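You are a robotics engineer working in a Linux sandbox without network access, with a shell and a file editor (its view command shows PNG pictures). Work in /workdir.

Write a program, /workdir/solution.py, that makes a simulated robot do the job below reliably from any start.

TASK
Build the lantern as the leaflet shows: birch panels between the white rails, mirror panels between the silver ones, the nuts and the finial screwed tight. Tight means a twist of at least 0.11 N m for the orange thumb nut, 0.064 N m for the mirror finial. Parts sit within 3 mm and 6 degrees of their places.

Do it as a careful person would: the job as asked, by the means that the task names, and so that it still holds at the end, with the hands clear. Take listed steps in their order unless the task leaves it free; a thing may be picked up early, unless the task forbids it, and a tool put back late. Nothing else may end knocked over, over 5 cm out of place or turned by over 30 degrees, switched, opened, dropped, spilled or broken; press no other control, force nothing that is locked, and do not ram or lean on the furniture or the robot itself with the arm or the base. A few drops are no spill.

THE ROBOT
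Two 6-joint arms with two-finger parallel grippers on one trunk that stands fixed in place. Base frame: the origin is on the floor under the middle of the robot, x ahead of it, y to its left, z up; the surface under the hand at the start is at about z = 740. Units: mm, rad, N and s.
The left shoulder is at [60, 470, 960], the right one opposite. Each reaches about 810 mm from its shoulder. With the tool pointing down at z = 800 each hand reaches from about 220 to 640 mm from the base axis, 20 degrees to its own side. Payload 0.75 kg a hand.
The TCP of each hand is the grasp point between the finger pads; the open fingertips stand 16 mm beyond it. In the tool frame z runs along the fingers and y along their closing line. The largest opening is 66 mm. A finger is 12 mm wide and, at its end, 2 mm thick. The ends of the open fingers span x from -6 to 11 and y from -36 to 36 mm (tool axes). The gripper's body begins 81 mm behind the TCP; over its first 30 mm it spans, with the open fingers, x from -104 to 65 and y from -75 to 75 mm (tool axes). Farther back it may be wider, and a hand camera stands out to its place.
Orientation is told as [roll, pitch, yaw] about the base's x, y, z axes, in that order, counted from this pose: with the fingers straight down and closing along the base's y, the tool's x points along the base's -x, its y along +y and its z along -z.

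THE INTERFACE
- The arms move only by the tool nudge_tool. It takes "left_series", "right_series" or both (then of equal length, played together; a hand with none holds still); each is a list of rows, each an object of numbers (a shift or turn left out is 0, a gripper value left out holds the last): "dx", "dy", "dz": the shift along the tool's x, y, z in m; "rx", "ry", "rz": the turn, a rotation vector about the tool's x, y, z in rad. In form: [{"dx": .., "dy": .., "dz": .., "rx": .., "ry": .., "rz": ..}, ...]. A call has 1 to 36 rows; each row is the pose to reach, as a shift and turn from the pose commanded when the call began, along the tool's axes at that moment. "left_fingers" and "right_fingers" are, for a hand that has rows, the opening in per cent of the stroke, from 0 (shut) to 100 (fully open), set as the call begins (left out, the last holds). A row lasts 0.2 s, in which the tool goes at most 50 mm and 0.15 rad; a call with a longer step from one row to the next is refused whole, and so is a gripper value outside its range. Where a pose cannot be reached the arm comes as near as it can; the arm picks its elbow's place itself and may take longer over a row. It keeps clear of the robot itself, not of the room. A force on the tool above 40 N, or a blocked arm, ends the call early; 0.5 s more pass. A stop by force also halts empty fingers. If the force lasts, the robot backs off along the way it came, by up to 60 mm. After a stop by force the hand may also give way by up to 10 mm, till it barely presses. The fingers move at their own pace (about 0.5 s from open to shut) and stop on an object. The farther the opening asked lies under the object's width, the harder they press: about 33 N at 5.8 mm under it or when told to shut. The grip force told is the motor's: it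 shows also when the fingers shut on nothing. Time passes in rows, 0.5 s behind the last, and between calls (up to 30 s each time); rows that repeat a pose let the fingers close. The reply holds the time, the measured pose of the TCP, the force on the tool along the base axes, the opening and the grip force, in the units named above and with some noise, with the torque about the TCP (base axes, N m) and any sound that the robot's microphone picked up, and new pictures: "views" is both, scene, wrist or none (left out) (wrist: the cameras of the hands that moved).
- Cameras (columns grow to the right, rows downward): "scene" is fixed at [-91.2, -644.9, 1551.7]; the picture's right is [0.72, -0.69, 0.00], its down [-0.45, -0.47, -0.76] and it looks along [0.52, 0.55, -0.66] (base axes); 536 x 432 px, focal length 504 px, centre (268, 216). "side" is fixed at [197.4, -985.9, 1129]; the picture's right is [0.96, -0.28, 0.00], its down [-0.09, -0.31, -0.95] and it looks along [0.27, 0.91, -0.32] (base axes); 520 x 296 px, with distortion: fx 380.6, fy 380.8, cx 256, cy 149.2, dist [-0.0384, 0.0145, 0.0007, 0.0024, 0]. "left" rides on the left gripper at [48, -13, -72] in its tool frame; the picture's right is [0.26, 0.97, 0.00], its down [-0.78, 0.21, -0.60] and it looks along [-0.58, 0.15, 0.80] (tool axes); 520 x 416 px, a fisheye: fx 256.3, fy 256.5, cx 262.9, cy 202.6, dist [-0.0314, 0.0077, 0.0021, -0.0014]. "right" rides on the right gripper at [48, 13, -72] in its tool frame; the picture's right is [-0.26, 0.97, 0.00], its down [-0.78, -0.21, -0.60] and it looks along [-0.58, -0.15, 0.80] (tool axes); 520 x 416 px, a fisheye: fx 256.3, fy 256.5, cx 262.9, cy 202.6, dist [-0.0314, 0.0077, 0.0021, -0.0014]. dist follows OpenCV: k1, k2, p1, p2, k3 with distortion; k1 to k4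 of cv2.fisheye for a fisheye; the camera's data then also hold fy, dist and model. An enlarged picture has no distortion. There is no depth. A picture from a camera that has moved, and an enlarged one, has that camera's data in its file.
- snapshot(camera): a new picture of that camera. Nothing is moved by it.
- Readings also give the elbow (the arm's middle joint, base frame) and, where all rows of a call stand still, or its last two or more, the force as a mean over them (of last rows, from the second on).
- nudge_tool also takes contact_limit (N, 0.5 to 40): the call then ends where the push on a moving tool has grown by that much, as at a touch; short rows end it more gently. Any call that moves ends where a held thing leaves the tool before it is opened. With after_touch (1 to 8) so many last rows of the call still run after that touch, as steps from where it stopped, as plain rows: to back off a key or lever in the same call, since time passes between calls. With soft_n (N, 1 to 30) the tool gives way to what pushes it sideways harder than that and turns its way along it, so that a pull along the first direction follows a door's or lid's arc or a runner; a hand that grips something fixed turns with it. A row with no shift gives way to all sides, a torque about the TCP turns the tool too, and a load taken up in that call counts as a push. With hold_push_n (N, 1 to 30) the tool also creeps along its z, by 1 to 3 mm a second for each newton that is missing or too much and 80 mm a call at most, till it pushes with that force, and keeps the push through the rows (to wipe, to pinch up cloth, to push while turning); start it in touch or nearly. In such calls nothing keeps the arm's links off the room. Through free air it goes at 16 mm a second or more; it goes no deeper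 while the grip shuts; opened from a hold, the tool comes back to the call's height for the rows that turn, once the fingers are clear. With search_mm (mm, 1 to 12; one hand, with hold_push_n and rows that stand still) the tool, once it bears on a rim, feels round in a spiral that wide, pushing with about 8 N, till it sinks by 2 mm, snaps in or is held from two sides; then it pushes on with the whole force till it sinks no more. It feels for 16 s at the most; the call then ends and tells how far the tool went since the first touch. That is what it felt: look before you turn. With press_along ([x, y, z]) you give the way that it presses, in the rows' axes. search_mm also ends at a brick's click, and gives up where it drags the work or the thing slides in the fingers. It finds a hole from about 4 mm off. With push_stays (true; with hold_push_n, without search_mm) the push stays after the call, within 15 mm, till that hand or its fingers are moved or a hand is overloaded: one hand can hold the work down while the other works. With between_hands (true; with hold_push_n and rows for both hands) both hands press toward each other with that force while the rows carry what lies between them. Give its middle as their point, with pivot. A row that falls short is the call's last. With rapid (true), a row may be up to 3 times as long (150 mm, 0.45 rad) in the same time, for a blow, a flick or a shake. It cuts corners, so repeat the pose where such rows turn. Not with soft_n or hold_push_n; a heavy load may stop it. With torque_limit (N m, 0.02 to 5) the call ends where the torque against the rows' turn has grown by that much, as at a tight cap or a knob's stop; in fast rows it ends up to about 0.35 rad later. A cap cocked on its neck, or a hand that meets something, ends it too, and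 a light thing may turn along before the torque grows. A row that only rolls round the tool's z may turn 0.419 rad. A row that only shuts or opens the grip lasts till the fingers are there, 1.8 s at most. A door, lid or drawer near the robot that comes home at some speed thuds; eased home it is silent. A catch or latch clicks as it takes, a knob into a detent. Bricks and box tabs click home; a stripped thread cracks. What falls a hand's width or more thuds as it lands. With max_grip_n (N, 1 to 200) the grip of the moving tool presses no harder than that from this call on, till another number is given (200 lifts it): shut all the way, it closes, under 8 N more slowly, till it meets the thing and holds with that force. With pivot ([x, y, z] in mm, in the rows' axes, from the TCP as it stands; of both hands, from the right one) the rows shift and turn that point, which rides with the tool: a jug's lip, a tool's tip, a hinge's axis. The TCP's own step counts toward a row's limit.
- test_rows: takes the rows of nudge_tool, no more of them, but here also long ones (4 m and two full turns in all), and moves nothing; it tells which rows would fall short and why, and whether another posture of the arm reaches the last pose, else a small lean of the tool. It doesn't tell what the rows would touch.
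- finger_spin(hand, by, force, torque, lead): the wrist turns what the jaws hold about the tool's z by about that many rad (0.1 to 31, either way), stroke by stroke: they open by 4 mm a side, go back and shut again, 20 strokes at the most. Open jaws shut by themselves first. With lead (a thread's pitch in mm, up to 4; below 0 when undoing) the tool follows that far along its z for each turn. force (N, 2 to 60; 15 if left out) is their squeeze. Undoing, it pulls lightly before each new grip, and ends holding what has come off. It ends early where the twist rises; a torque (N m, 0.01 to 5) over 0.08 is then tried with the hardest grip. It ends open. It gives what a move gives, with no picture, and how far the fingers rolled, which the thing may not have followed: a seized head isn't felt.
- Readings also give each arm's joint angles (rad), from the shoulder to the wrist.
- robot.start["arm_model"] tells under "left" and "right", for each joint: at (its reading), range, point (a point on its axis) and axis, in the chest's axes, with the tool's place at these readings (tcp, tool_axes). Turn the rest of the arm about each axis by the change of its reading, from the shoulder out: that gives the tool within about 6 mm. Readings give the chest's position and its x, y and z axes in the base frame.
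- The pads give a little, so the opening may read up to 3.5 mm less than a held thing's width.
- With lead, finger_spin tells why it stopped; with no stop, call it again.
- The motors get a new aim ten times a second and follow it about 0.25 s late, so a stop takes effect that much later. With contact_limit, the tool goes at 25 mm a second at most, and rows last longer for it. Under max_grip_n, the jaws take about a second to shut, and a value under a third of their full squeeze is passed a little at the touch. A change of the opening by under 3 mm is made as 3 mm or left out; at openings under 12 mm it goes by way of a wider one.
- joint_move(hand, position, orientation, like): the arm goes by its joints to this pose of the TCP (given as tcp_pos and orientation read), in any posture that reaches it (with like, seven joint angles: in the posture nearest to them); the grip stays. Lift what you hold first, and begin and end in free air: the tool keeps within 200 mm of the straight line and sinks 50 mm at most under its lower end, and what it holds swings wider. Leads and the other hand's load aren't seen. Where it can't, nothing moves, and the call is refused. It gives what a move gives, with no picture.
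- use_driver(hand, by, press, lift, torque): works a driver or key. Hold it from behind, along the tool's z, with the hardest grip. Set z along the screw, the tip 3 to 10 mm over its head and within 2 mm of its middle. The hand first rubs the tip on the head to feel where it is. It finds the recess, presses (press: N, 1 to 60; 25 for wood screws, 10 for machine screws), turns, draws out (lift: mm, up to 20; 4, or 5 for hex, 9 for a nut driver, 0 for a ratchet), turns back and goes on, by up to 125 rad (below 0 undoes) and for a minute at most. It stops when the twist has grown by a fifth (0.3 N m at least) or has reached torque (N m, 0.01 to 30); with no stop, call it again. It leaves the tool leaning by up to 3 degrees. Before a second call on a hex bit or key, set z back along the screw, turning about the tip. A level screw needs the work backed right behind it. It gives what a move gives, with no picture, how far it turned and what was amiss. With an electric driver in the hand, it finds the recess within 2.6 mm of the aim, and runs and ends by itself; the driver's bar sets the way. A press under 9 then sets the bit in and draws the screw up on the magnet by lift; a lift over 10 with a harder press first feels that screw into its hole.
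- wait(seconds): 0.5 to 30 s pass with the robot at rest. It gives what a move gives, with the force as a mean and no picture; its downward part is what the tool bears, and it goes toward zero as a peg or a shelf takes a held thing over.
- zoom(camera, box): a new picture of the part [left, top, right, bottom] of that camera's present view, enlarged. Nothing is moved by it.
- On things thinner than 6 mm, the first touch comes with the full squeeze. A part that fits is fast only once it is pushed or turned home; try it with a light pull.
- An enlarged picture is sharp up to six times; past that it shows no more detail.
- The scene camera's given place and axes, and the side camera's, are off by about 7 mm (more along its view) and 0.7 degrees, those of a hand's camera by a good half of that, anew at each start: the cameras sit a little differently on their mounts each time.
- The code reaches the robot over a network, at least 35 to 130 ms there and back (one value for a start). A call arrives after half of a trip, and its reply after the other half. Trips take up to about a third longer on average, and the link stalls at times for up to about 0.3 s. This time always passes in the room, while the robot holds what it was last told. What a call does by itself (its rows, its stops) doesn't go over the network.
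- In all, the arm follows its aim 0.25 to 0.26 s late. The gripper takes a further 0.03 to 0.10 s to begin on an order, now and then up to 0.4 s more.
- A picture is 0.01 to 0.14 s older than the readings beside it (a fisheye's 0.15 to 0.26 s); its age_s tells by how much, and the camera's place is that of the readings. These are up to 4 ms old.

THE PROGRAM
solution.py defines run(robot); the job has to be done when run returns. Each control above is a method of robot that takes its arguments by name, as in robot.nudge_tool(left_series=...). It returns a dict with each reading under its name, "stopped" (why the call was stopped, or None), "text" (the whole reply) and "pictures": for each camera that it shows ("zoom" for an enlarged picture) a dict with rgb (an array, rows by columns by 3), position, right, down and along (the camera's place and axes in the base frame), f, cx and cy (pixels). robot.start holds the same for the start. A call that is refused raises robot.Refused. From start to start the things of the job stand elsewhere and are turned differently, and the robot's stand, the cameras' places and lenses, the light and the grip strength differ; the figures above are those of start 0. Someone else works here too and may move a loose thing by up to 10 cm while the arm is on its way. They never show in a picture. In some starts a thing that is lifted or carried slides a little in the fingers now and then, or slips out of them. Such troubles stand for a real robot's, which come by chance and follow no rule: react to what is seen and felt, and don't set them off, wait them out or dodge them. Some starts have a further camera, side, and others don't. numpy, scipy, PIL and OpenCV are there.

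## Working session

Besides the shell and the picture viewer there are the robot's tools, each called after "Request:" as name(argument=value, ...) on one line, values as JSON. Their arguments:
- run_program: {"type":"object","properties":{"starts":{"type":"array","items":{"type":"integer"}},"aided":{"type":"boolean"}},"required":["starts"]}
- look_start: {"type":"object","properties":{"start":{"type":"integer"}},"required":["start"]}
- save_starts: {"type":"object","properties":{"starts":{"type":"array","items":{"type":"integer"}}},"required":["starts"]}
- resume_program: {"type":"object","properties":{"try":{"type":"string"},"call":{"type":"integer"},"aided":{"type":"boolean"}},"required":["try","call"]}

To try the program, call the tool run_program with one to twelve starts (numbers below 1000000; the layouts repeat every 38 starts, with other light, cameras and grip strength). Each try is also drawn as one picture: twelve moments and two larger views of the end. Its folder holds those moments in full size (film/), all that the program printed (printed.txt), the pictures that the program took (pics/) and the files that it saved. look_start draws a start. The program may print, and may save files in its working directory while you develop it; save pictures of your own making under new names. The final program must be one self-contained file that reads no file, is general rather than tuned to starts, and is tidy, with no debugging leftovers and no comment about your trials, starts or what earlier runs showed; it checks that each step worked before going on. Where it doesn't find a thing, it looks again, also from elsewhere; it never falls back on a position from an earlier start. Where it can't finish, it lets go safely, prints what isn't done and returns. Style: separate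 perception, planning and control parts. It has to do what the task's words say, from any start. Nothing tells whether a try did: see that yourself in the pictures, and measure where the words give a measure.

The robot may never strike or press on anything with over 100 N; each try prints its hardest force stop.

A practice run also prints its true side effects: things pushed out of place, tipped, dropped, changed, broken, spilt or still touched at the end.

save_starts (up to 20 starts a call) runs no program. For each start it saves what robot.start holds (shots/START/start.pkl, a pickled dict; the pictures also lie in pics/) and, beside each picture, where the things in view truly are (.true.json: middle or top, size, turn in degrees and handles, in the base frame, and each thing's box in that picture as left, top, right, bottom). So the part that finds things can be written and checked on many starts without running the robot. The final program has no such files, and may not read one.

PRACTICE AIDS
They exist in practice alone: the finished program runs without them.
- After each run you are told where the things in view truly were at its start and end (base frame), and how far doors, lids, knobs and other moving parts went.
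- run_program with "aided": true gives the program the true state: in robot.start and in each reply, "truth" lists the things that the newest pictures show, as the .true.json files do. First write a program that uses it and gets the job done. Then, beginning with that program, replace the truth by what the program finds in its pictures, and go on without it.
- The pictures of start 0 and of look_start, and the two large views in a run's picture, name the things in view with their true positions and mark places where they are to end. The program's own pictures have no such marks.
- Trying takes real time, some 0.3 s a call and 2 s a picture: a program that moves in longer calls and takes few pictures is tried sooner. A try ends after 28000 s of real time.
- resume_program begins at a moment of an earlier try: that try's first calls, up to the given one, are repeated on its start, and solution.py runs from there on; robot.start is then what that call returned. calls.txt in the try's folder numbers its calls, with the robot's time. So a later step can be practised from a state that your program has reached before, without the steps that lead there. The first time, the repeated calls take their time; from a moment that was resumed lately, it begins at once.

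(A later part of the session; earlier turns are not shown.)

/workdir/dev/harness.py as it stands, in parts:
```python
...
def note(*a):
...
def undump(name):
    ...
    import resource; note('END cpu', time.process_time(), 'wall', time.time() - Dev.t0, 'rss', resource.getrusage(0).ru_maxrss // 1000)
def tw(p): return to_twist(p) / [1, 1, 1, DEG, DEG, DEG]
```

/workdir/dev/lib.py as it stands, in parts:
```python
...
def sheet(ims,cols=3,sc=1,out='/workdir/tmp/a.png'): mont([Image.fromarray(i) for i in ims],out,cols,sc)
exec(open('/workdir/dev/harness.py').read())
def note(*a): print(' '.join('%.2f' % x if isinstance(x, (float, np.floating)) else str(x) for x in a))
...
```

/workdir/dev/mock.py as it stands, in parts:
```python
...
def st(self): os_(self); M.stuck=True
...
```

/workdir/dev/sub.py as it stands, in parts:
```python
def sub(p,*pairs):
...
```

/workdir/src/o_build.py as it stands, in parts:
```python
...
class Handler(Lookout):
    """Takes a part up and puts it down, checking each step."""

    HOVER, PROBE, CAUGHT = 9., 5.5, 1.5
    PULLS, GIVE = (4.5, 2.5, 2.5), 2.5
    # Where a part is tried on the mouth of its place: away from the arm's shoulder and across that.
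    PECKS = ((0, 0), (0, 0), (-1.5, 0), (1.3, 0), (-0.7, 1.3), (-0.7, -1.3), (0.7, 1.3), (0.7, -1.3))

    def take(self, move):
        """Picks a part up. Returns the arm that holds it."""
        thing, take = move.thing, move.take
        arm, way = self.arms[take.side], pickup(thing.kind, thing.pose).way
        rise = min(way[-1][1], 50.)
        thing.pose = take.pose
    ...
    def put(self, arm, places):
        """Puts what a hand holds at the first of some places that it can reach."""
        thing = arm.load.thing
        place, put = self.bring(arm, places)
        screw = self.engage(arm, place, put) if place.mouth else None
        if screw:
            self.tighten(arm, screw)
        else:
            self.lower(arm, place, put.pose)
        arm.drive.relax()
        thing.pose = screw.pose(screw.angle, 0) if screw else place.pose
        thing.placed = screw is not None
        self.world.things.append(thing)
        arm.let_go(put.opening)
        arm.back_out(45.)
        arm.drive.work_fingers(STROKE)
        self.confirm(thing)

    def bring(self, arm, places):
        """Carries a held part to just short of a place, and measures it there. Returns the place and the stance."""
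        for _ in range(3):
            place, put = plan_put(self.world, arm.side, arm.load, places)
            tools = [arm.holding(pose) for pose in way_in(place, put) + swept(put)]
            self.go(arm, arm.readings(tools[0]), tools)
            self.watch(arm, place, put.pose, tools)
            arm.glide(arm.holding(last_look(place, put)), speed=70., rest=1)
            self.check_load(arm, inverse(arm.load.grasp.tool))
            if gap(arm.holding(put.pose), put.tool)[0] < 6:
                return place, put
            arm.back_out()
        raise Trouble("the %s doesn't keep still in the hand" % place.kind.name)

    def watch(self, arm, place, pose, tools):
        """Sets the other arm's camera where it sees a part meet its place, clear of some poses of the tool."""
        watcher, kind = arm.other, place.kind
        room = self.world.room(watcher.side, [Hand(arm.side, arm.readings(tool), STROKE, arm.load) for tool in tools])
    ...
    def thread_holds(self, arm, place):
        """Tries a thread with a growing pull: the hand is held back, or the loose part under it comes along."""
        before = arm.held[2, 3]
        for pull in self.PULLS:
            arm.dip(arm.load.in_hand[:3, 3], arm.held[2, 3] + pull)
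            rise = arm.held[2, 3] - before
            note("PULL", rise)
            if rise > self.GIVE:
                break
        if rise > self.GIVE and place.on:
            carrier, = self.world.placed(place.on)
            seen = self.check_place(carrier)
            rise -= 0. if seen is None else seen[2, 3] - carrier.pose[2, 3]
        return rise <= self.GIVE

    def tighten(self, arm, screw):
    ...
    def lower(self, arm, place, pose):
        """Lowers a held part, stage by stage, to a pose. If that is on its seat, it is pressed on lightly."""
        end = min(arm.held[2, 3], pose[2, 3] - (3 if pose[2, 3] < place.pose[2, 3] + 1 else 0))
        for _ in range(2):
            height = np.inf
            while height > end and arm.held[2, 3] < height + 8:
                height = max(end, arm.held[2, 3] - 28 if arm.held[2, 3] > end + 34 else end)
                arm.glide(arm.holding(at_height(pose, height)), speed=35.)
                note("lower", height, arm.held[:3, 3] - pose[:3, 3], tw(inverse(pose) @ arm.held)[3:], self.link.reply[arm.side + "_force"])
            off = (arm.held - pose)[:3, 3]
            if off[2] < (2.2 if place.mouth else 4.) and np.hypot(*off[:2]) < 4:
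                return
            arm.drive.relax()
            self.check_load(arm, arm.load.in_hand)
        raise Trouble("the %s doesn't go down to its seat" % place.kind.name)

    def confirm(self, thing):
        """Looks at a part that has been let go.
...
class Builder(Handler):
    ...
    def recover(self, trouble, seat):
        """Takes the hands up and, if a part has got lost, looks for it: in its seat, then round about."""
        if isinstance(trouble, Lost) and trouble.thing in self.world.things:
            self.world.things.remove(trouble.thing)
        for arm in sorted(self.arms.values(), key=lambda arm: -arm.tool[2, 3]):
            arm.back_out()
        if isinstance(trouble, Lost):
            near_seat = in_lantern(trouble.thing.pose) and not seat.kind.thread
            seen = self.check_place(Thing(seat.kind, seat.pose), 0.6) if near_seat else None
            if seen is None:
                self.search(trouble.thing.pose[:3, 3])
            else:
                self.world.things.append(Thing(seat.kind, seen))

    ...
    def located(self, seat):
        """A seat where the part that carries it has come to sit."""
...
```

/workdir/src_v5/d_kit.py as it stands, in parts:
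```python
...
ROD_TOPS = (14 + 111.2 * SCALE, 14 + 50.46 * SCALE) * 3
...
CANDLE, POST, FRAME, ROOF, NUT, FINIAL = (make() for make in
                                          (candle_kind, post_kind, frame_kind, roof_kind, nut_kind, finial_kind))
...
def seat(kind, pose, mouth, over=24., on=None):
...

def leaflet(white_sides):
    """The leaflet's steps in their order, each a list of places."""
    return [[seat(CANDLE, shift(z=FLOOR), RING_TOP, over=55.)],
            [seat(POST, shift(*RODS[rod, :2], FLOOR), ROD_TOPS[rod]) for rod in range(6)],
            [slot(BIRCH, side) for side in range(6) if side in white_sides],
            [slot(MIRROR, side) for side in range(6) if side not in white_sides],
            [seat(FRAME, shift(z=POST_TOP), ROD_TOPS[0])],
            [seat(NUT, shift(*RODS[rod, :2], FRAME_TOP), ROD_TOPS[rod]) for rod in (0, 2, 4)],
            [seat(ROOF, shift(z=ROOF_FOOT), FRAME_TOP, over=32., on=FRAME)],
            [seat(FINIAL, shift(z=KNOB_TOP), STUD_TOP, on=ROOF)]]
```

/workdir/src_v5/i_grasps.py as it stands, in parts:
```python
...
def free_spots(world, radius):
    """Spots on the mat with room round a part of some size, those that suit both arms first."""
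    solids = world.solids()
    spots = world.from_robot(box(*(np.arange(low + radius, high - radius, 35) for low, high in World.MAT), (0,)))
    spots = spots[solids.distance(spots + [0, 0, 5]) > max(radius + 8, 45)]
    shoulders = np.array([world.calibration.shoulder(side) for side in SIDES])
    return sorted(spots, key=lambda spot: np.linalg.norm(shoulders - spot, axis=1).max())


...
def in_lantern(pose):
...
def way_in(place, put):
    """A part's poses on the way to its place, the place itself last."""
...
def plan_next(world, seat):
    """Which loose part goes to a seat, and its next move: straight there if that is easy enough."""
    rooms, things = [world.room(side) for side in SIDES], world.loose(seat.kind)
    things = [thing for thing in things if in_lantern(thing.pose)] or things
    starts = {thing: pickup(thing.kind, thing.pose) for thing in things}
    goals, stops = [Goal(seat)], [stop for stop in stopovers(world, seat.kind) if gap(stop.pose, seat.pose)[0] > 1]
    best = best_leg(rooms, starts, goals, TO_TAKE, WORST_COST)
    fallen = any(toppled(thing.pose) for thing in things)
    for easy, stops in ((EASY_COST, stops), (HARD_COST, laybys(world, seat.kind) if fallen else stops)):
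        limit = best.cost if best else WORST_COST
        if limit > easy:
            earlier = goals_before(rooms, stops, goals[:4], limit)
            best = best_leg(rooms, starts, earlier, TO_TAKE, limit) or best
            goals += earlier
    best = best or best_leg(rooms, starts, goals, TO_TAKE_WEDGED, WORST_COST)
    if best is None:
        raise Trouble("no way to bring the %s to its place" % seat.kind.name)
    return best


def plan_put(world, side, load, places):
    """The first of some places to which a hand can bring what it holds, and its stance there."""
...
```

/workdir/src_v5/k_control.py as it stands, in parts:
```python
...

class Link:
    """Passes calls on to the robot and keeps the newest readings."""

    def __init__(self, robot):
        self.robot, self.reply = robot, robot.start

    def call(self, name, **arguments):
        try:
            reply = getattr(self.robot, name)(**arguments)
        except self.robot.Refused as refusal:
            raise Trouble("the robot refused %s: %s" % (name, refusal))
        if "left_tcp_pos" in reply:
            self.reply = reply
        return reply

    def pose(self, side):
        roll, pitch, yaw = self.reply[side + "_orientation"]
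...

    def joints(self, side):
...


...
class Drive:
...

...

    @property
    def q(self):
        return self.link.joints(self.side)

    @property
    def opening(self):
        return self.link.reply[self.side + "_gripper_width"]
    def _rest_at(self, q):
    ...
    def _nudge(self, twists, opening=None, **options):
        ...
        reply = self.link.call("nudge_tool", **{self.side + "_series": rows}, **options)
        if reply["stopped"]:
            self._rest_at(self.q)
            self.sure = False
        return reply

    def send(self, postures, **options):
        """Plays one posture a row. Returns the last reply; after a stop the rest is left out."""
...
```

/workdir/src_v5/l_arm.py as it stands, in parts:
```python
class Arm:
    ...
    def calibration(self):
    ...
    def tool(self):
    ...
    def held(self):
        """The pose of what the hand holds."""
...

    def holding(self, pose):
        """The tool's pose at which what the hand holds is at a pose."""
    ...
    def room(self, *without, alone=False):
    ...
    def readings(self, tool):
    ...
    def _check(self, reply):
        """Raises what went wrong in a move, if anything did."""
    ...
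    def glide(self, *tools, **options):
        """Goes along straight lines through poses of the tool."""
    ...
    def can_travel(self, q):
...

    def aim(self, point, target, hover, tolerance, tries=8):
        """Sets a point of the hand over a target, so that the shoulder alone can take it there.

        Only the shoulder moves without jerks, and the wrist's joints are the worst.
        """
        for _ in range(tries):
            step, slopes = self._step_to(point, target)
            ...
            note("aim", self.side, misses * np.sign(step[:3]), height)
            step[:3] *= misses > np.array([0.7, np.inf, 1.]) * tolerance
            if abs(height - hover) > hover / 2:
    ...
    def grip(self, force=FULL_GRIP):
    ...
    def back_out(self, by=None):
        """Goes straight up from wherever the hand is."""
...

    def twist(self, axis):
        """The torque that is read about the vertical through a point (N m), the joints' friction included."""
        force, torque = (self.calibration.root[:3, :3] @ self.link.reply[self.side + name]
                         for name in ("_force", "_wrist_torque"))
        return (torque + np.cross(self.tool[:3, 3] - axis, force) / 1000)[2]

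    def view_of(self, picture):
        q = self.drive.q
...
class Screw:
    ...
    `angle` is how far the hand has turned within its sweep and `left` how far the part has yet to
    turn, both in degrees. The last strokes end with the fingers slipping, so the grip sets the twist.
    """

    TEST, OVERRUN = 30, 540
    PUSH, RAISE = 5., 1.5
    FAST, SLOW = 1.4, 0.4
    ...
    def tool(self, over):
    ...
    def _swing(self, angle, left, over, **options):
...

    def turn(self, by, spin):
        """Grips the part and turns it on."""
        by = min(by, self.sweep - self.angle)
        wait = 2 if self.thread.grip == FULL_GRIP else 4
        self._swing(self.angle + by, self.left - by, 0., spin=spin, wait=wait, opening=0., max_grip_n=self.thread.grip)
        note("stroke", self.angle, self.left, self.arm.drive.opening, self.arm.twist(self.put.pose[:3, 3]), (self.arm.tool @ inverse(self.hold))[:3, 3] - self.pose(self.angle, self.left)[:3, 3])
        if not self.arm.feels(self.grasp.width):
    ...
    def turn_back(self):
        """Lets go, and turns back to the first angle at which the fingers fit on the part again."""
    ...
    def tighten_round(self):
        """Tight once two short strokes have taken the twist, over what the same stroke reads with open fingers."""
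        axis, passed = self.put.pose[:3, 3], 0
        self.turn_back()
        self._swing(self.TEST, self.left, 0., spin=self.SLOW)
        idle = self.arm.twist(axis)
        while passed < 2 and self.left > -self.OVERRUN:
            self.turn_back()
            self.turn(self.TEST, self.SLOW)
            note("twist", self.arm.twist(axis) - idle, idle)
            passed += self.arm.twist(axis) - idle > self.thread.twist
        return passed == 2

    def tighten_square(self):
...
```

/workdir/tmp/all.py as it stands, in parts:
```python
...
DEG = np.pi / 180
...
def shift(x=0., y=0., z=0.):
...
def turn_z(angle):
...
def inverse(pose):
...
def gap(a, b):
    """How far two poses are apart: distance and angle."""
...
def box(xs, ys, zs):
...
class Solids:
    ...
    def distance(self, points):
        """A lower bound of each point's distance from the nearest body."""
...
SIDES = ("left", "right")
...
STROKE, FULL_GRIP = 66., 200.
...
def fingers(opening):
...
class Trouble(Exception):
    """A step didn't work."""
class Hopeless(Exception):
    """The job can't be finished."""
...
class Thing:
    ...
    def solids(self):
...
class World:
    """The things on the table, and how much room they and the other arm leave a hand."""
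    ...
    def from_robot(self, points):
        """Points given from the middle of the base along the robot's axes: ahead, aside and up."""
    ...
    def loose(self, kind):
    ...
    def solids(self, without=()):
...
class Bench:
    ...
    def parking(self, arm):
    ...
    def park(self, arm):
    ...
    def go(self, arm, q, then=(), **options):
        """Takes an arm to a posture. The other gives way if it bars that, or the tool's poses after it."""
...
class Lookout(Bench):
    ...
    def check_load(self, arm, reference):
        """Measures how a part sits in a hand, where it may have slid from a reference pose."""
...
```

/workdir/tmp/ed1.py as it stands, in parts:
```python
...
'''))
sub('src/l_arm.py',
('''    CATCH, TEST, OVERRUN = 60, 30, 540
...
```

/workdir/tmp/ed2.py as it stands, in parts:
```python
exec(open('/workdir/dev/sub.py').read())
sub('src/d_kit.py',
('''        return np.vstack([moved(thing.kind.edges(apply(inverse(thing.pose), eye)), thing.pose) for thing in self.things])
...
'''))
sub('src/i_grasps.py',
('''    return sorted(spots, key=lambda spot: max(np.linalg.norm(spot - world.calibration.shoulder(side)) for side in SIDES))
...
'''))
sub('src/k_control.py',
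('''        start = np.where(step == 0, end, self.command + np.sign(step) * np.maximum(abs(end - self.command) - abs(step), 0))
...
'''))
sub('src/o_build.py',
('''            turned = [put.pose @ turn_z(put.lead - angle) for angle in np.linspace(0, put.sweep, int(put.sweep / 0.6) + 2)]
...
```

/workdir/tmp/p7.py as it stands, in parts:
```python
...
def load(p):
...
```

View /workdir/runs/021_start1150/film.png

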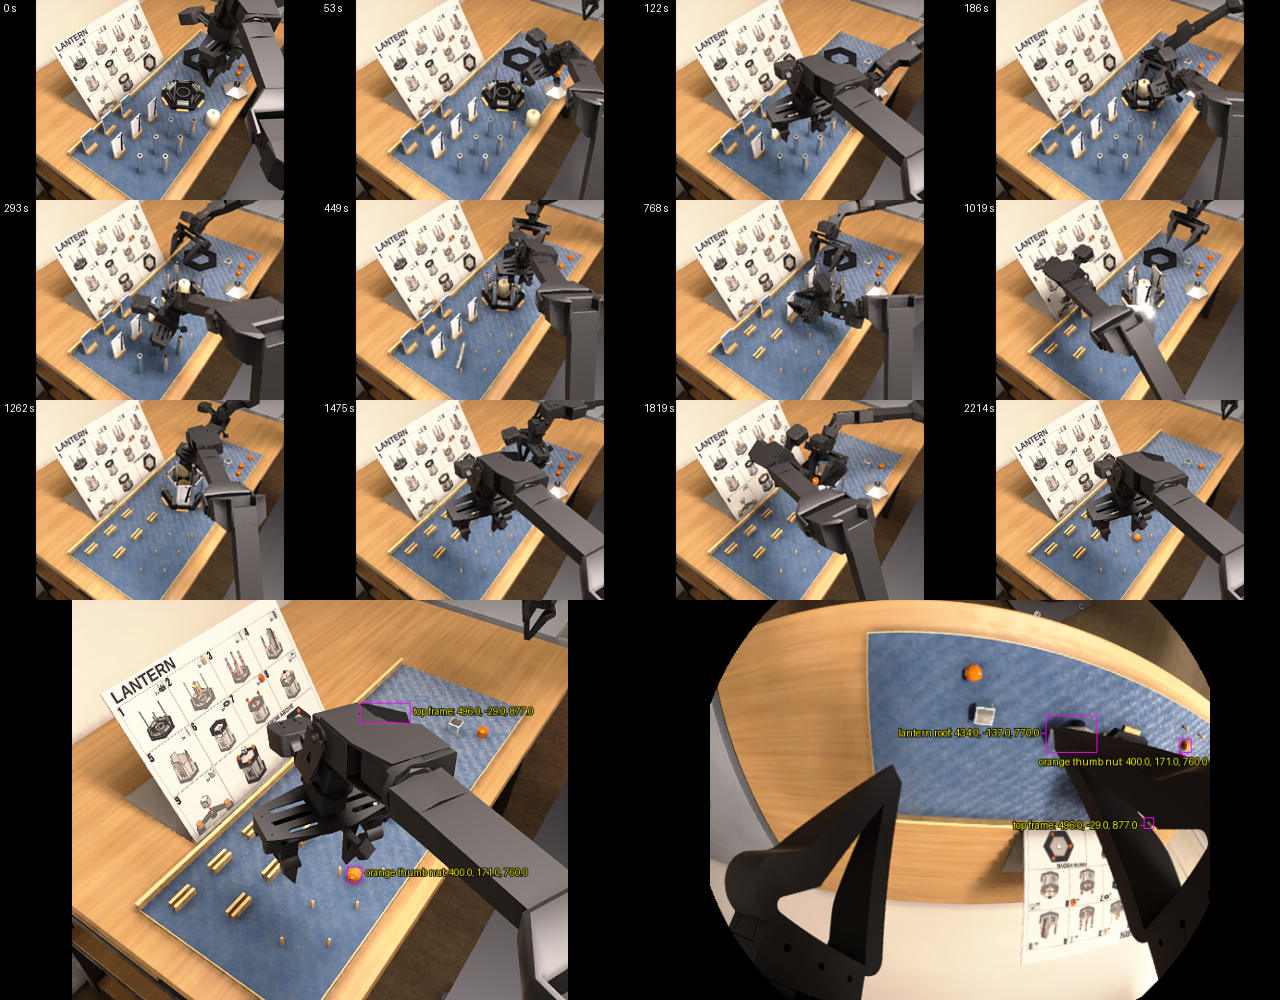

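```bash
cd /workdir
python3 - <<'E'
exec(open('/workdir/dev/sub.py').read())
sub('src/o_build.py',
("    PULLS, GIVE = (4.5, 2.5, 2.5), 2.5\n",
 "    # The steps of the pull that tries a thread, and how far the hand may rise with the lantern or a loose part on it.\n    PULLS, GIVE, GIVE_LOOSE = (4.5, 2.5, 2.5), 5.5, 2.5\n"),
('''        thing = arm.load.thing
        place, put = self.bring(arm, places)
''','''        thing = arm.load.thing
        if thing.kind is FRAME and arm.tipping > 3 * DEG:
            self.level(arm)
        place, put = self.bring(arm, places)
'''),
('''    def bring(self, arm, places):''','''    def level(self, arm):
        """Presses a frame that has tipped in the fingers on the rods' tips, beside its holes, till it lies flat."""
        note("LEVEL", arm.tipping / DEG)
        arm.load = arm.load._replace(in_hand=inverse(arm.load.grasp.tool))
        place, put = plan_put(self.world, arm.side, arm.load, PERCHES)
        tools = [arm.holding(pose) for pose in way_in(place, put)]
        self.go(arm, arm.readings(tools[0]), tools)
        arm.glide(shift(z=-8) @ tools[-1], speed=25.)
        arm.back_out()

    def bring(self, arm, places):'''),
('''        before = arm.held[2, 3]
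        for pull in self.PULLS:''','''        before, give = arm.held[2, 3], self.GIVE_LOOSE if place.on else self.GIVE
        for pull in self.PULLS:'''),
('''            if rise > self.GIVE:
                break
        if rise > self.GIVE and place.on:''','''            if rise > give:
                break
        if rise > give and place.on:'''),
("        return rise <= self.GIVE\n","        return rise <= give\n"),
('''        arm.back_out()
        raise Hopeless("the %s can't be screwed tight" % thing.kind.name)
''','''        print("A %s sits in its place, but could not be felt to be tight." % thing.kind.name)
'''),
('''            self.check_load(arm, arm.load.in_hand)
        raise''','''            self.check_load(arm, arm.load.in_hand)
            if place.kind is FRAME and arm.tipping > 5 * DEG:
                break
        raise'''),
('''            arm.back_out()
        if isinstance(trouble, Lost):
''','''            arm.back_out()
        if isinstance(trouble, Blocked):
            for arm in sorted(self.arms.values(), key=lambda arm: not arm.can_travel(self.parking(arm))):
                self.park(arm)
        if isinstance(trouble, Lost):
'''),
('''"""Takes the hands up and, if a part has got lost, looks for it: in its seat, then round about."""''',
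 '''"""Takes the hands up and out of each other's way, and looks for a lost part: in its seat, then round about."""'''),
)
sub('src/d_kit.py',
('''def leaflet(white_sides):''','''# The frame rests on the rods' tips where it is turned a little from its seat.
PERCHES = [seat(FRAME, shift(z=ROD_TOPS[0]) @ turn_z(yaw * DEG), ROD_TOPS[0], over=40.) for yaw in (8, -8)]


def leaflet(white_sides):'''))
sub('src/l_arm.py',
('''    def holding(self, pose):''','''    @property
    def tipping(self):
        """The angle by which what the hand holds has turned in the fingers."""
        return gap(self.load.in_hand, inverse(self.load.grasp.tool))[1]

    def holding(self, pose):'''),
('''        if reply["stopped"]:
            raise Trouble("the %s arm was stopped: %s" % (self.side, reply["stopped"]))

    def follow(self, path, **options):
        self._check(self.drive.follow(path, **options))
''','''        if reply["stopped"] and not stopped_by_twist(reply):
            raise Trouble("the %s arm was stopped: %s" % (self.side, reply["stopped"]))

    def follow(self, path, **options):
        self._check(self.drive.follow(path, **options))
'''),
('''    def aim(self, point, target, hover, tolerance, tries=8):''','''    def aim(self, point, target, hover, tolerance):'''),
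('''        Only the shoulder moves without jerks, and the wrist's joints are the worst.
        """
        for _ in range(tries):''','''        Only the shoulder moves without jerks, and the wrist's joints are the worst. The longer it
        takes, the less is asked.
        """
        for allowed in tolerance * np.linspace(1, 2.2, 13):'''),
("misses > np.array([0.7, np.inf, 1.]) * tolerance","misses > np.array([0.7, np.inf, 1.]) * allowed"),
('''    def twist(self, axis):
        """The torque that is read about the vertical through a point (N m), the joints' friction included."""
        force, torque = (self.calibration.root[:3, :3] @ self.link.reply[self.side + name]
                         for name in ("_force", "_wrist_torque"))
        return (torque + np.cross(self.tool[:3, 3] - axis, force) / 1000)[2]

''',''),
('''    turn, both in degrees. The last strokes end with the fingers slipping, so the grip sets the twist.
    """

    TEST, OVERRUN = 30, 540
''','''    turn, both in degrees. Past the part's seat the fingers slip, so the grip sets the twist.
    """

    TEST, SURPLUS, OVERRUN = 30, 60, 540
'''),
('''    def turn(self, by, spin):
        """Grips the part and turns it on."""
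        by = min(by, self.sweep - self.angle)
        wait = 2 if self.thread.grip == FULL_GRIP else 4
        self._swing(self.angle + by, self.left - by, 0., spin=spin, wait=wait, opening=0., max_grip_n=self.thread.grip)
''','''    def turn(self, by, spin, **options):
        """Grips the part and turns it on."""
        by = min(by, self.sweep - self.angle)
        self._swing(self.angle + by, self.left - by, 0., spin=spin, wait=2 if self.thread.grip == FULL_GRIP else 4,
                    opening=0., max_grip_n=self.thread.grip, **options)
'''),
("self.arm.twist(self.put.pose[:3, 3]), (self.arm.tool","twist6(self.arm), (self.arm.tool"),
('''        """Tight once two short strokes have taken the twist, over what the same stroke reads with open fingers."""
        axis, passed = self.put.pose[:3, 3], 0
        self.turn_back()
        self._swing(self.TEST, self.left, 0., spin=self.SLOW)
        idle = self.arm.twist(axis)
        while passed < 2 and self.left > -self.OVERRUN:
            self.turn_back()
            self.turn(self.TEST, self.SLOW)
            note("twist", self.arm.twist(axis) - idle, idle)
            passed += self.arm.twist(axis) - idle > self.thread.twist
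        return passed == 2
''','''        """Tight once a short stroke, well past the seat, is ended by half as much twist again as is needed."""
        while self.left > -self.SURPLUS:
            self.turn_back()
            self.turn(self.TEST, self.SLOW)
        while self.left > -self.OVERRUN:
            self.turn_back()
            self.arm.grip()
            self.turn(self.TEST, self.SLOW, torque_limit=1.5 * self.thread.twist)
            if stopped_by_twist(self.arm.link.reply):
                return True
        return False
'''))
sub('src/k_control.py',
('''class Link:''','''def stopped_by_twist(reply):
    return "torque grew" in (reply["stopped"] or "")


class Link:'''),
('''            self._rest_at(self.q)
            self.sure = False
''','''            self._rest_at(self.q)
            self.sure = False
        if stopped_by_twist(reply):
            self.command = self.goal  # What the hand holds keeps it from sagging.
'''))
sub('src/i_grasps.py',
('''    solids = world.solids()
    spots = world.from_robot(box(*(np.arange(low + radius, high - radius, 35) for low, high in World.MAT), (0,)))
    spots = spots[solids.distance(spots + [0, 0, 5]) > max(radius + 8, 45)]
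''','''    for step in (35, 10):
        spots = world.from_robot(box(*(np.arange(low + radius, high - radius, step) for low, high in World.MAT), (0,)))
        spots = spots[world.solids().distance(spots + [0, 0, 5]) > max(radius + 8, 45)]
        if len(spots) > 2:
            break
'''),
('''    rooms, things = [world.room(side) for side in SIDES], world.loose(seat.kind)
    things = [thing for thing in things if in_lantern(thing.pose)] or things
''','''    inside = [thing for thing in world.loose(seat.kind) if in_lantern(thing.pose)][:1]
    rooms, things = [world.room(side, without=inside) for side in SIDES], inside or world.loose(seat.kind)
'''))
sub('dev/harness.py',("def tw(p):","def twist6(arm): return -float((arm.calibration.root[:3, :3] @ arm.link.reply[arm.side + '_wrist_torque']) @ -arm.tool[:3, 2])\ndef tw(p):"))
E
./build.sh e16; cat > tmp/p14.py <<'E'
exec(open('/workdir/dev/lib.py').read())
for cp in ('021_start1147/cp0960','021_start1150/cp0932'):
    b=undump('/workdir/runs/'+cp+'.pkl'); st=b.located(b.todo[0]); t=time.time()
    try:
        m=plan_next(b.world,st); print(cp,st.kind.name,m.cost,m.take.side,m.place is st,tw(m.thing.pose),time.time()-t)
    except Trouble as e: print(cp,e,[tw(t.pose) for t in b.world.loose(st.kind)])
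b=undump('/workdir/runs/021_start117/cp0509.pkl'); print(len(free_spots(b.world,FRAME.radius)))
E
OMP_NUM_THREADS=1 python3 tmp/p14.py; OMP_NUM_THREADS=1 python3 dev/mock.py runs/021_start117/cp0509.pkl | head -20
```

```text
021_start1147/cp0960 nut 1.7858039586220653 left True [ 46.27  21.48 119.1   -0.     0.   140.94] 0.47489452362060547
021_start1150/cp0932 frame 0.7479831460191868 left True [-11.33 -16.87 124.84   5.93  10.14 119.44] 0.07651209831237793
9
9 PECK frame (0, 0) [0.07 0.   1.62] [-0.47 -0.27  0.  ]
12 PECK frame (0, 0) [0.07 0.   1.62] [-0.47 -0.27  0.  ]
15 PECK frame (-1.5, 0) [-1.43  0.    1.6 ] [-0.64 -0.37  0.  ]
18 PECK frame (1.3, 0) [ 1.37 -0.    1.63] [-0.33 -0.19  0.  ]
21 PECK frame (-0.7, 1.3) [-0.89  1.32  1.61] [-0.58 -0.34  0.11]
24 PECK frame (-0.7, -1.3) [-0.96 -1.28  1.61] [-0.59 -0.34 -0.1 ]
27 PECK frame (0.7, 1.3) [0.81 1.28 1.62] [-0.39 -0.23  0.1 ]
30 PECK frame (0.7, -1.3) [ 0.73 -1.32  1.62] [-0.39 -0.23 -0.11]
32 TROUBLE the frame doesn't go into its place
41 PECK frame (0, 0) [-0.79  0.   -5.49] [-0.97 -0.56  0.  ]
47 PLAN nut left 1.88 20.00 True [ -0.   -65.13 119.1 ] 180.00 90.00 7.94
61 PECK nut (0, 0) [ 0.05  0.27 -0.86] [-0.    0.98  0.  ]
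63 PULL -0.14
64 PULL -0.14
65 PULL -0.14
118 PLAN nut left 3.52 30.00 True [ 56.4   32.56 119.1 ] 300.00 110.00 8.40
130 PECK nut (0, 0) [ 0.09  0.36 -1.02] [ 0.9   0.92 -0.  ]
132 PULL 0.04
133 PULL 0.03
134 PULL 0.03
```

```bash
cd /workdir; echo /workdir/runs/021_start117/cp0509.pkl > tmp/resume.txt; rm -f tmp/abort; sed -n 507,511p runs/021_start117/calls.txt | cut -c1-120; python3 dev/strip.py
```

```text
507 662.2 s nudge_tool
508 662.9 s nudge_tool
509 664.5 s nudge_tool
510 665.4 s nudge_tool
511 666.1 s nudge_tool
unused []
undefined []
unused imports []
2799 lines; long:
```

Request:
resume_program(try="021_start117", call=509)

```text
start 117: the program ran to its end; ended at 1441 s after 364 calls; force stops 0; side effects: none; picture: runs/022_start117/film.png
truly, at the start (base frame, mm): battery candle middle [290.0, 61.0, 787.0], turned 87.0 degrees; silver post middle [315.0, 285.0, 797.0], turned -90.0 degrees; birch panel middle [470.0, 295.0, 797.0], turned -90.0 degrees; silver post middle [315.0, 365.0, 797.0], turned -90.0 degrees; mirror panel middle [555.0, 335.0, 797.0], turned -90.0 degrees; silver post middle [315.0, 445.0, 797.0], turned -90.0 degrees; birch panel middle [470.0, 385.0, 797.0], turned -90.0 degrees; silver post middle [375.0, 325.0, 797.0], turned -90.0 degrees; mirror panel middle [555.0, 425.0, 797.0], turned -90.0 degrees; silver post middle [375.0, 405.0, 797.0], turned -90.0 degrees; birch panel middle [470.0, 475.0, 797.0], turned -90.0 degrees; silver post middle [375.0, 485.0, 797.0], turned -90.0 degrees; mirror panel middle [555.0, 515.0, 797.0], turned -90.0 degrees; top frame middle [447.0, -302.0, 754.0], turned 131.0 degrees; lantern roof middle [453.0, -14.0, 774.0], turned -7.0 degrees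; orange thumb nut middle [315.0, -105.0, 760.0], turned -90.0 degrees
truly, at the end (base frame, mm): battery candle middle [440.0, 135.0, 803.0], turned 89.0 degrees; silver post middle [439.0, 70.0, 813.0], turned -144.0 degrees; birch panel middle [497.0, 131.0, 813.0], turned -92.0 degrees; silver post middle [386.0, 169.0, 813.0], turned -171.0 degrees; mirror panel middle [471.0, 182.0, 813.0], turned -32.0 degrees; silver post middle [384.0, 104.0, 813.0], turned 131.0 degrees; birch panel middle [413.0, 184.0, 813.0], turned 28.0 degrees; silver post middle [499.0, 165.0, 813.0], turned -116.0 degrees; mirror panel middle [384.0, 135.0, 813.0], turned 88.0 degrees; silver post middle [496.0, 100.0, 813.0], turned 142.0 degrees; birch panel middle [411.0, 87.0, 813.0], turned 148.0 degrees; silver post middle [443.0, 199.0, 813.0], turned 156.0 degrees; mirror panel middle [468.0, 85.0, 813.0], turned -152.0 degrees; top frame middle [441.0, 134.0, 865.0], turned -92.0 degrees; lantern roof middle [441.0, 135.0, 887.0], turned 27.0 degrees; orange thumb nut middle [496.0, 100.0, 880.0], turned -77.0 degrees
```

```bash
cd /workdir; grep -vE " aim | travel |anchor|watch| back " runs/022_start117/log.txt | awk '!/stroke/ || $5<=0' | cut -c1-170
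```

```text
 509    0.0 RESUMED /workdir/runs/021_start117/cp0509.pkl
 509    0.0 CHECKPOINT frame cpu 2.36 wall 2251.17
 509    0.0 LEVEL 15.25
 517  673.7 held frame 0.80 347 [0.15 0.8  3.58] [ 0.86  1.71 -0.33] [0.17 0.18 0.24]
 523  680.3 PECK frame (0, 0) [-0.47 -0.09 -8.79] [-1.33 -0.66  0.01]
 524  681.7 lower 107.60 [0.82 0.15 0.24] [ 0.06 -0.01  0.1 ] [7.4, 12.8, -0.4]
 531  687.3 placed frame 0.72 423 [ 1.24  0.63 -0.08 -0.23 -0.05  0.35] [0.1  0.11 0.2 ]
 531  687.3 CHECKPOINT nut cpu 3.80 wall 2328.82
 531  687.3 PLAN nut left 2.18 20.00 True [ -0.   -65.13 119.1 ] 180.00 90.00 7.94
 534  694.7 seen nut 0.67 0.58 67 [-7.25  0.68 -0.41  0.03 -0.02  0.41]
 539  700.9 gripped 19.90 [ 0.78 -0.46  0.31 -0.1   0.72 -0.01] 20.60
 545  710.2 held nut 0.85 67 [ 0.09 -4.08 -1.23] [ 0.38  0.62 -0.  ] [0.32 0.39 0.17]
 552  717.5 PECK nut (0, 0) [ 0.9  -0.39 -0.09] [-0.16  1.29 -0.34]
 554  721.1 PULL 0.36
 555  721.9 PULL 0.52
 556  722.6 PULL 1.15
 604  832.5 stroke 60 0 19.30 0.04 [ 0.07 -0.69  1.21]
 606  837.8 stroke 30 -30 19.90 -0.04 [-1.12  1.37  0.13]
 608  842.7 stroke 30 -60 20.40 -0.17 [ 0.92 -0.39  1.47]
 611  848.3 TEXT nudge_tool stopped in row 7 (left hand): the torque grew by the amount asked; the commanded pose is now the measured one stopped in row 7 (left hand): th
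 611  848.3 stroke 30 -90 19.60 0.08 [-1.5   1.58  1.15]
 618  853.5 placed nut 0.72 126 [ 0.3   1.68  1.11 -0.83  1.32 -0.  ] [0.16 0.2  0.22]
 618  853.5 CHECKPOINT nut cpu 7.73 wall 3654.64
 618  853.5 PLAN nut left 3.49 30.00 True [ 56.4   32.56 119.1 ] 300.00 110.00 8.40
 621  863.0 seen nut 0.78 0.71 68 [-4.46 -1.56 -0.23  0.01 -0.01  4.97]
 629  871.5 gripped 20.20 [-0.1  -0.06 -0.03  0.07  0.82 -0.08] 20.50
 634  879.9 held nut 0.87 67 [ 0.11 -0.22 -1.66] [ 0.29 -0.35  0.  ] [0.23 0.28 0.18]
 638  884.9 PECK nut (0, 0) [ 0.79  0.67 -0.39] [0.52 1.02 0.45]
 640  888.8 PULL 0.36
 641  889.6 PULL 0.70
 642  890.3 PULL 1.35
 670  987.2 stroke 140 0 20.40 0.11 [1.66 2.07 2.05]
 672  993.6 stroke 30 -30 20.40 -0.12 [-1.19  1.38  1.39]
 674  998.5 stroke 30 -60 19.90 -0.27 [-2.47  0.34  0.88]
 677 1005.6 TEXT nudge_tool stopped in row 9 (left hand): the torque grew by the amount asked; the commanded pose is now the measured one stopped in row 9 (left hand): th
 677 1005.6 stroke 30 -90 19.30 0.04 [-4.34  0.52  0.37]
 684 1010.8 placed nut 0.91 126 [ 0.98  1.63  0.68 -0.01 -1.55  0.  ] [0.44 0.24 0.67]
 684 1010.8 CHECKPOINT nut cpu 13.12 wall 4528.64
 684 1010.8 PLAN nut right 3.63 35.00 True [-56.4   32.56 119.1 ] 100.00 40.00 8.55
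 687 1020.6 seen nut 0.85 0.79 67 [-1.49 -0.12  0.15 -0.05  0.01  5.62]
 693 1027.4 gripped 20.20 [ 0.31 -0.36  1.43  1.07 -0.77  1.03] 21.40
 702 1045.7 held nut 0.82 61 [-0.49  0.95  1.71] [ 0.14 -0.14  0.  ] [0.29 0.21 0.14]
 705 1049.8 PECK nut (0, 0) [0.12 0.82 0.06] [ 0.34  0.68 -0.25]
 707 1053.4 PULL 4.00
 708 1054.1 PULL 4.15
 709 1054.9 PULL 5.30
 751 1192.8 stroke 70 0 19.60 0.14 [ 0.99 -0.15  0.33]
 753 1199.2 stroke 30 -30 20.40 -0.06 [ 1.05  0.8  -0.45]
 755 1204.2 stroke 30 -60 20.20 -0.23 [ 0.69  0.67 -0.52]
 758 1208.6 TEXT nudge_tool stopped in row 5 (right hand): the torque grew by the amount asked; the commanded pose is now the measured one stopped in row 5 (right hand): 
 758 1208.6 stroke 30 -90 20.20 0.08 [-0.95 -1.35  0.24]
 765 1213.8 placed nut 0.76 129 [ 0.35  0.17 -0.13  0.2  -0.31  0.  ] [0.2  0.15 0.15]
 765 1213.8 CHECKPOINT roof cpu 17.17 wall 5748.16
 765 1213.8 PLAN roof left 1.49 10.00 True [  0.99   0.67 113.6 ] 0.00 0.00 35.30
 769 1222.0 seen roof 0.92 0.88 144 [-1.11 -1.87  0.52  0.32 -0.2  -0.25]
 774 1228.2 gripped 22.70 [-0.34 -0.55  2.69  0.55  0.56  0.05] 21.30
 780 1237.7 held roof 0.72 180 [0.18 0.17 2.53] [0.89 0.03 0.17] [0.09 0.08 0.1 ]
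 783 1242.2 PECK roof (0, 0) [-0.65 -0.15 -3.98] [-0.76  1.16  0.1 ]
 784 1243.2 lower 110.60 [-0.66 -0.59  0.52] [-0.22 -0.02  0.05] [7.2, -6.8, 0.8]
 791 1248.3 placed roof 0.76 256 [-0.97 -0.35 -0.11  0.1  -0.43  0.03] [0.09 0.07 0.1 ]
 791 1248.3 CHECKPOINT finial cpu 19.00 wall 5852.49
 791 1248.3 PLAN finial right 3.16 10.00 False [-177.29  -25.4     0.  ] 0.00 0.00 9.00
 793 1253.0 seen finial 0.21 0.04 75 [ 7.16  0.58  0.06  0.04 -0.    2.8 ]
 793 1253.0 TROUBLE the finial isn't where it was
 805 1267.1 cand finial 1.77 0.54 0.80 0.65 223 [-213.  -41.   16.] 5.65 True
 805 1267.1 found finial 0.50 [-212.08  -40.78    0.  ] 1.00 1 87.44
 805 1267.1 found finial 0.47 [-211.73  -39.98    4.08] 1.00 0 -4.69
 805 1267.1 missing {}
 805 1267.1 CHECKPOINT finial cpu 38.97 wall 5916.16
 805 1267.1 PLAN finial left 1.19 20.00 True [ -0.24  -0.02 153.4 ] 270.00 130.00 9.00
 808 1291.4 seen finial 0.82 0.70 80 [-1.86 -2.53 -0.25  0.07  0.17 -3.23]
 817 1300.3 gripped 23.80 [ 0.36 -0.6   0.41  0.69 -0.03 -0.08] 20.90
 823 1310.2 held finial 0.64 103 [-0.42  0.19  0.21] [ 0.01 -0.46 -0.54] [0.19 0.16 0.13]
 825 1313.4 PECK finial (0, 0) [ 0.2  -0.56 -1.06] [-0.13  1.6   0.33]
 827 1317.0 PULL 2.02
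 828 1317.7 PULL 4.72
 830 1317.7 placed roof 0.63 245 [ 0.52  0.24  4.11  0.32  0.01 -0.35] [0.1  0.08 0.09]
 862 1422.7 stroke 100 0 24.40 0.02 [0.86 0.04 0.19]
 863 1425.8 stroke 130 -30 24.40 -0.07 [ 1.26 -0.23  0.02]
 864 1429.0 stroke 160 -60 31.10 -0.31 [ 0.35 -1.96  0.49]
 871 1434.2 placed finial 0.40 149 [ 0.79 -0.04  2.16  0.02 -0.43  4.27] [0.74 0.67 0.6 ]
 873 1440.5 END cpu 42.68 wall 6917.80 rss 279
```

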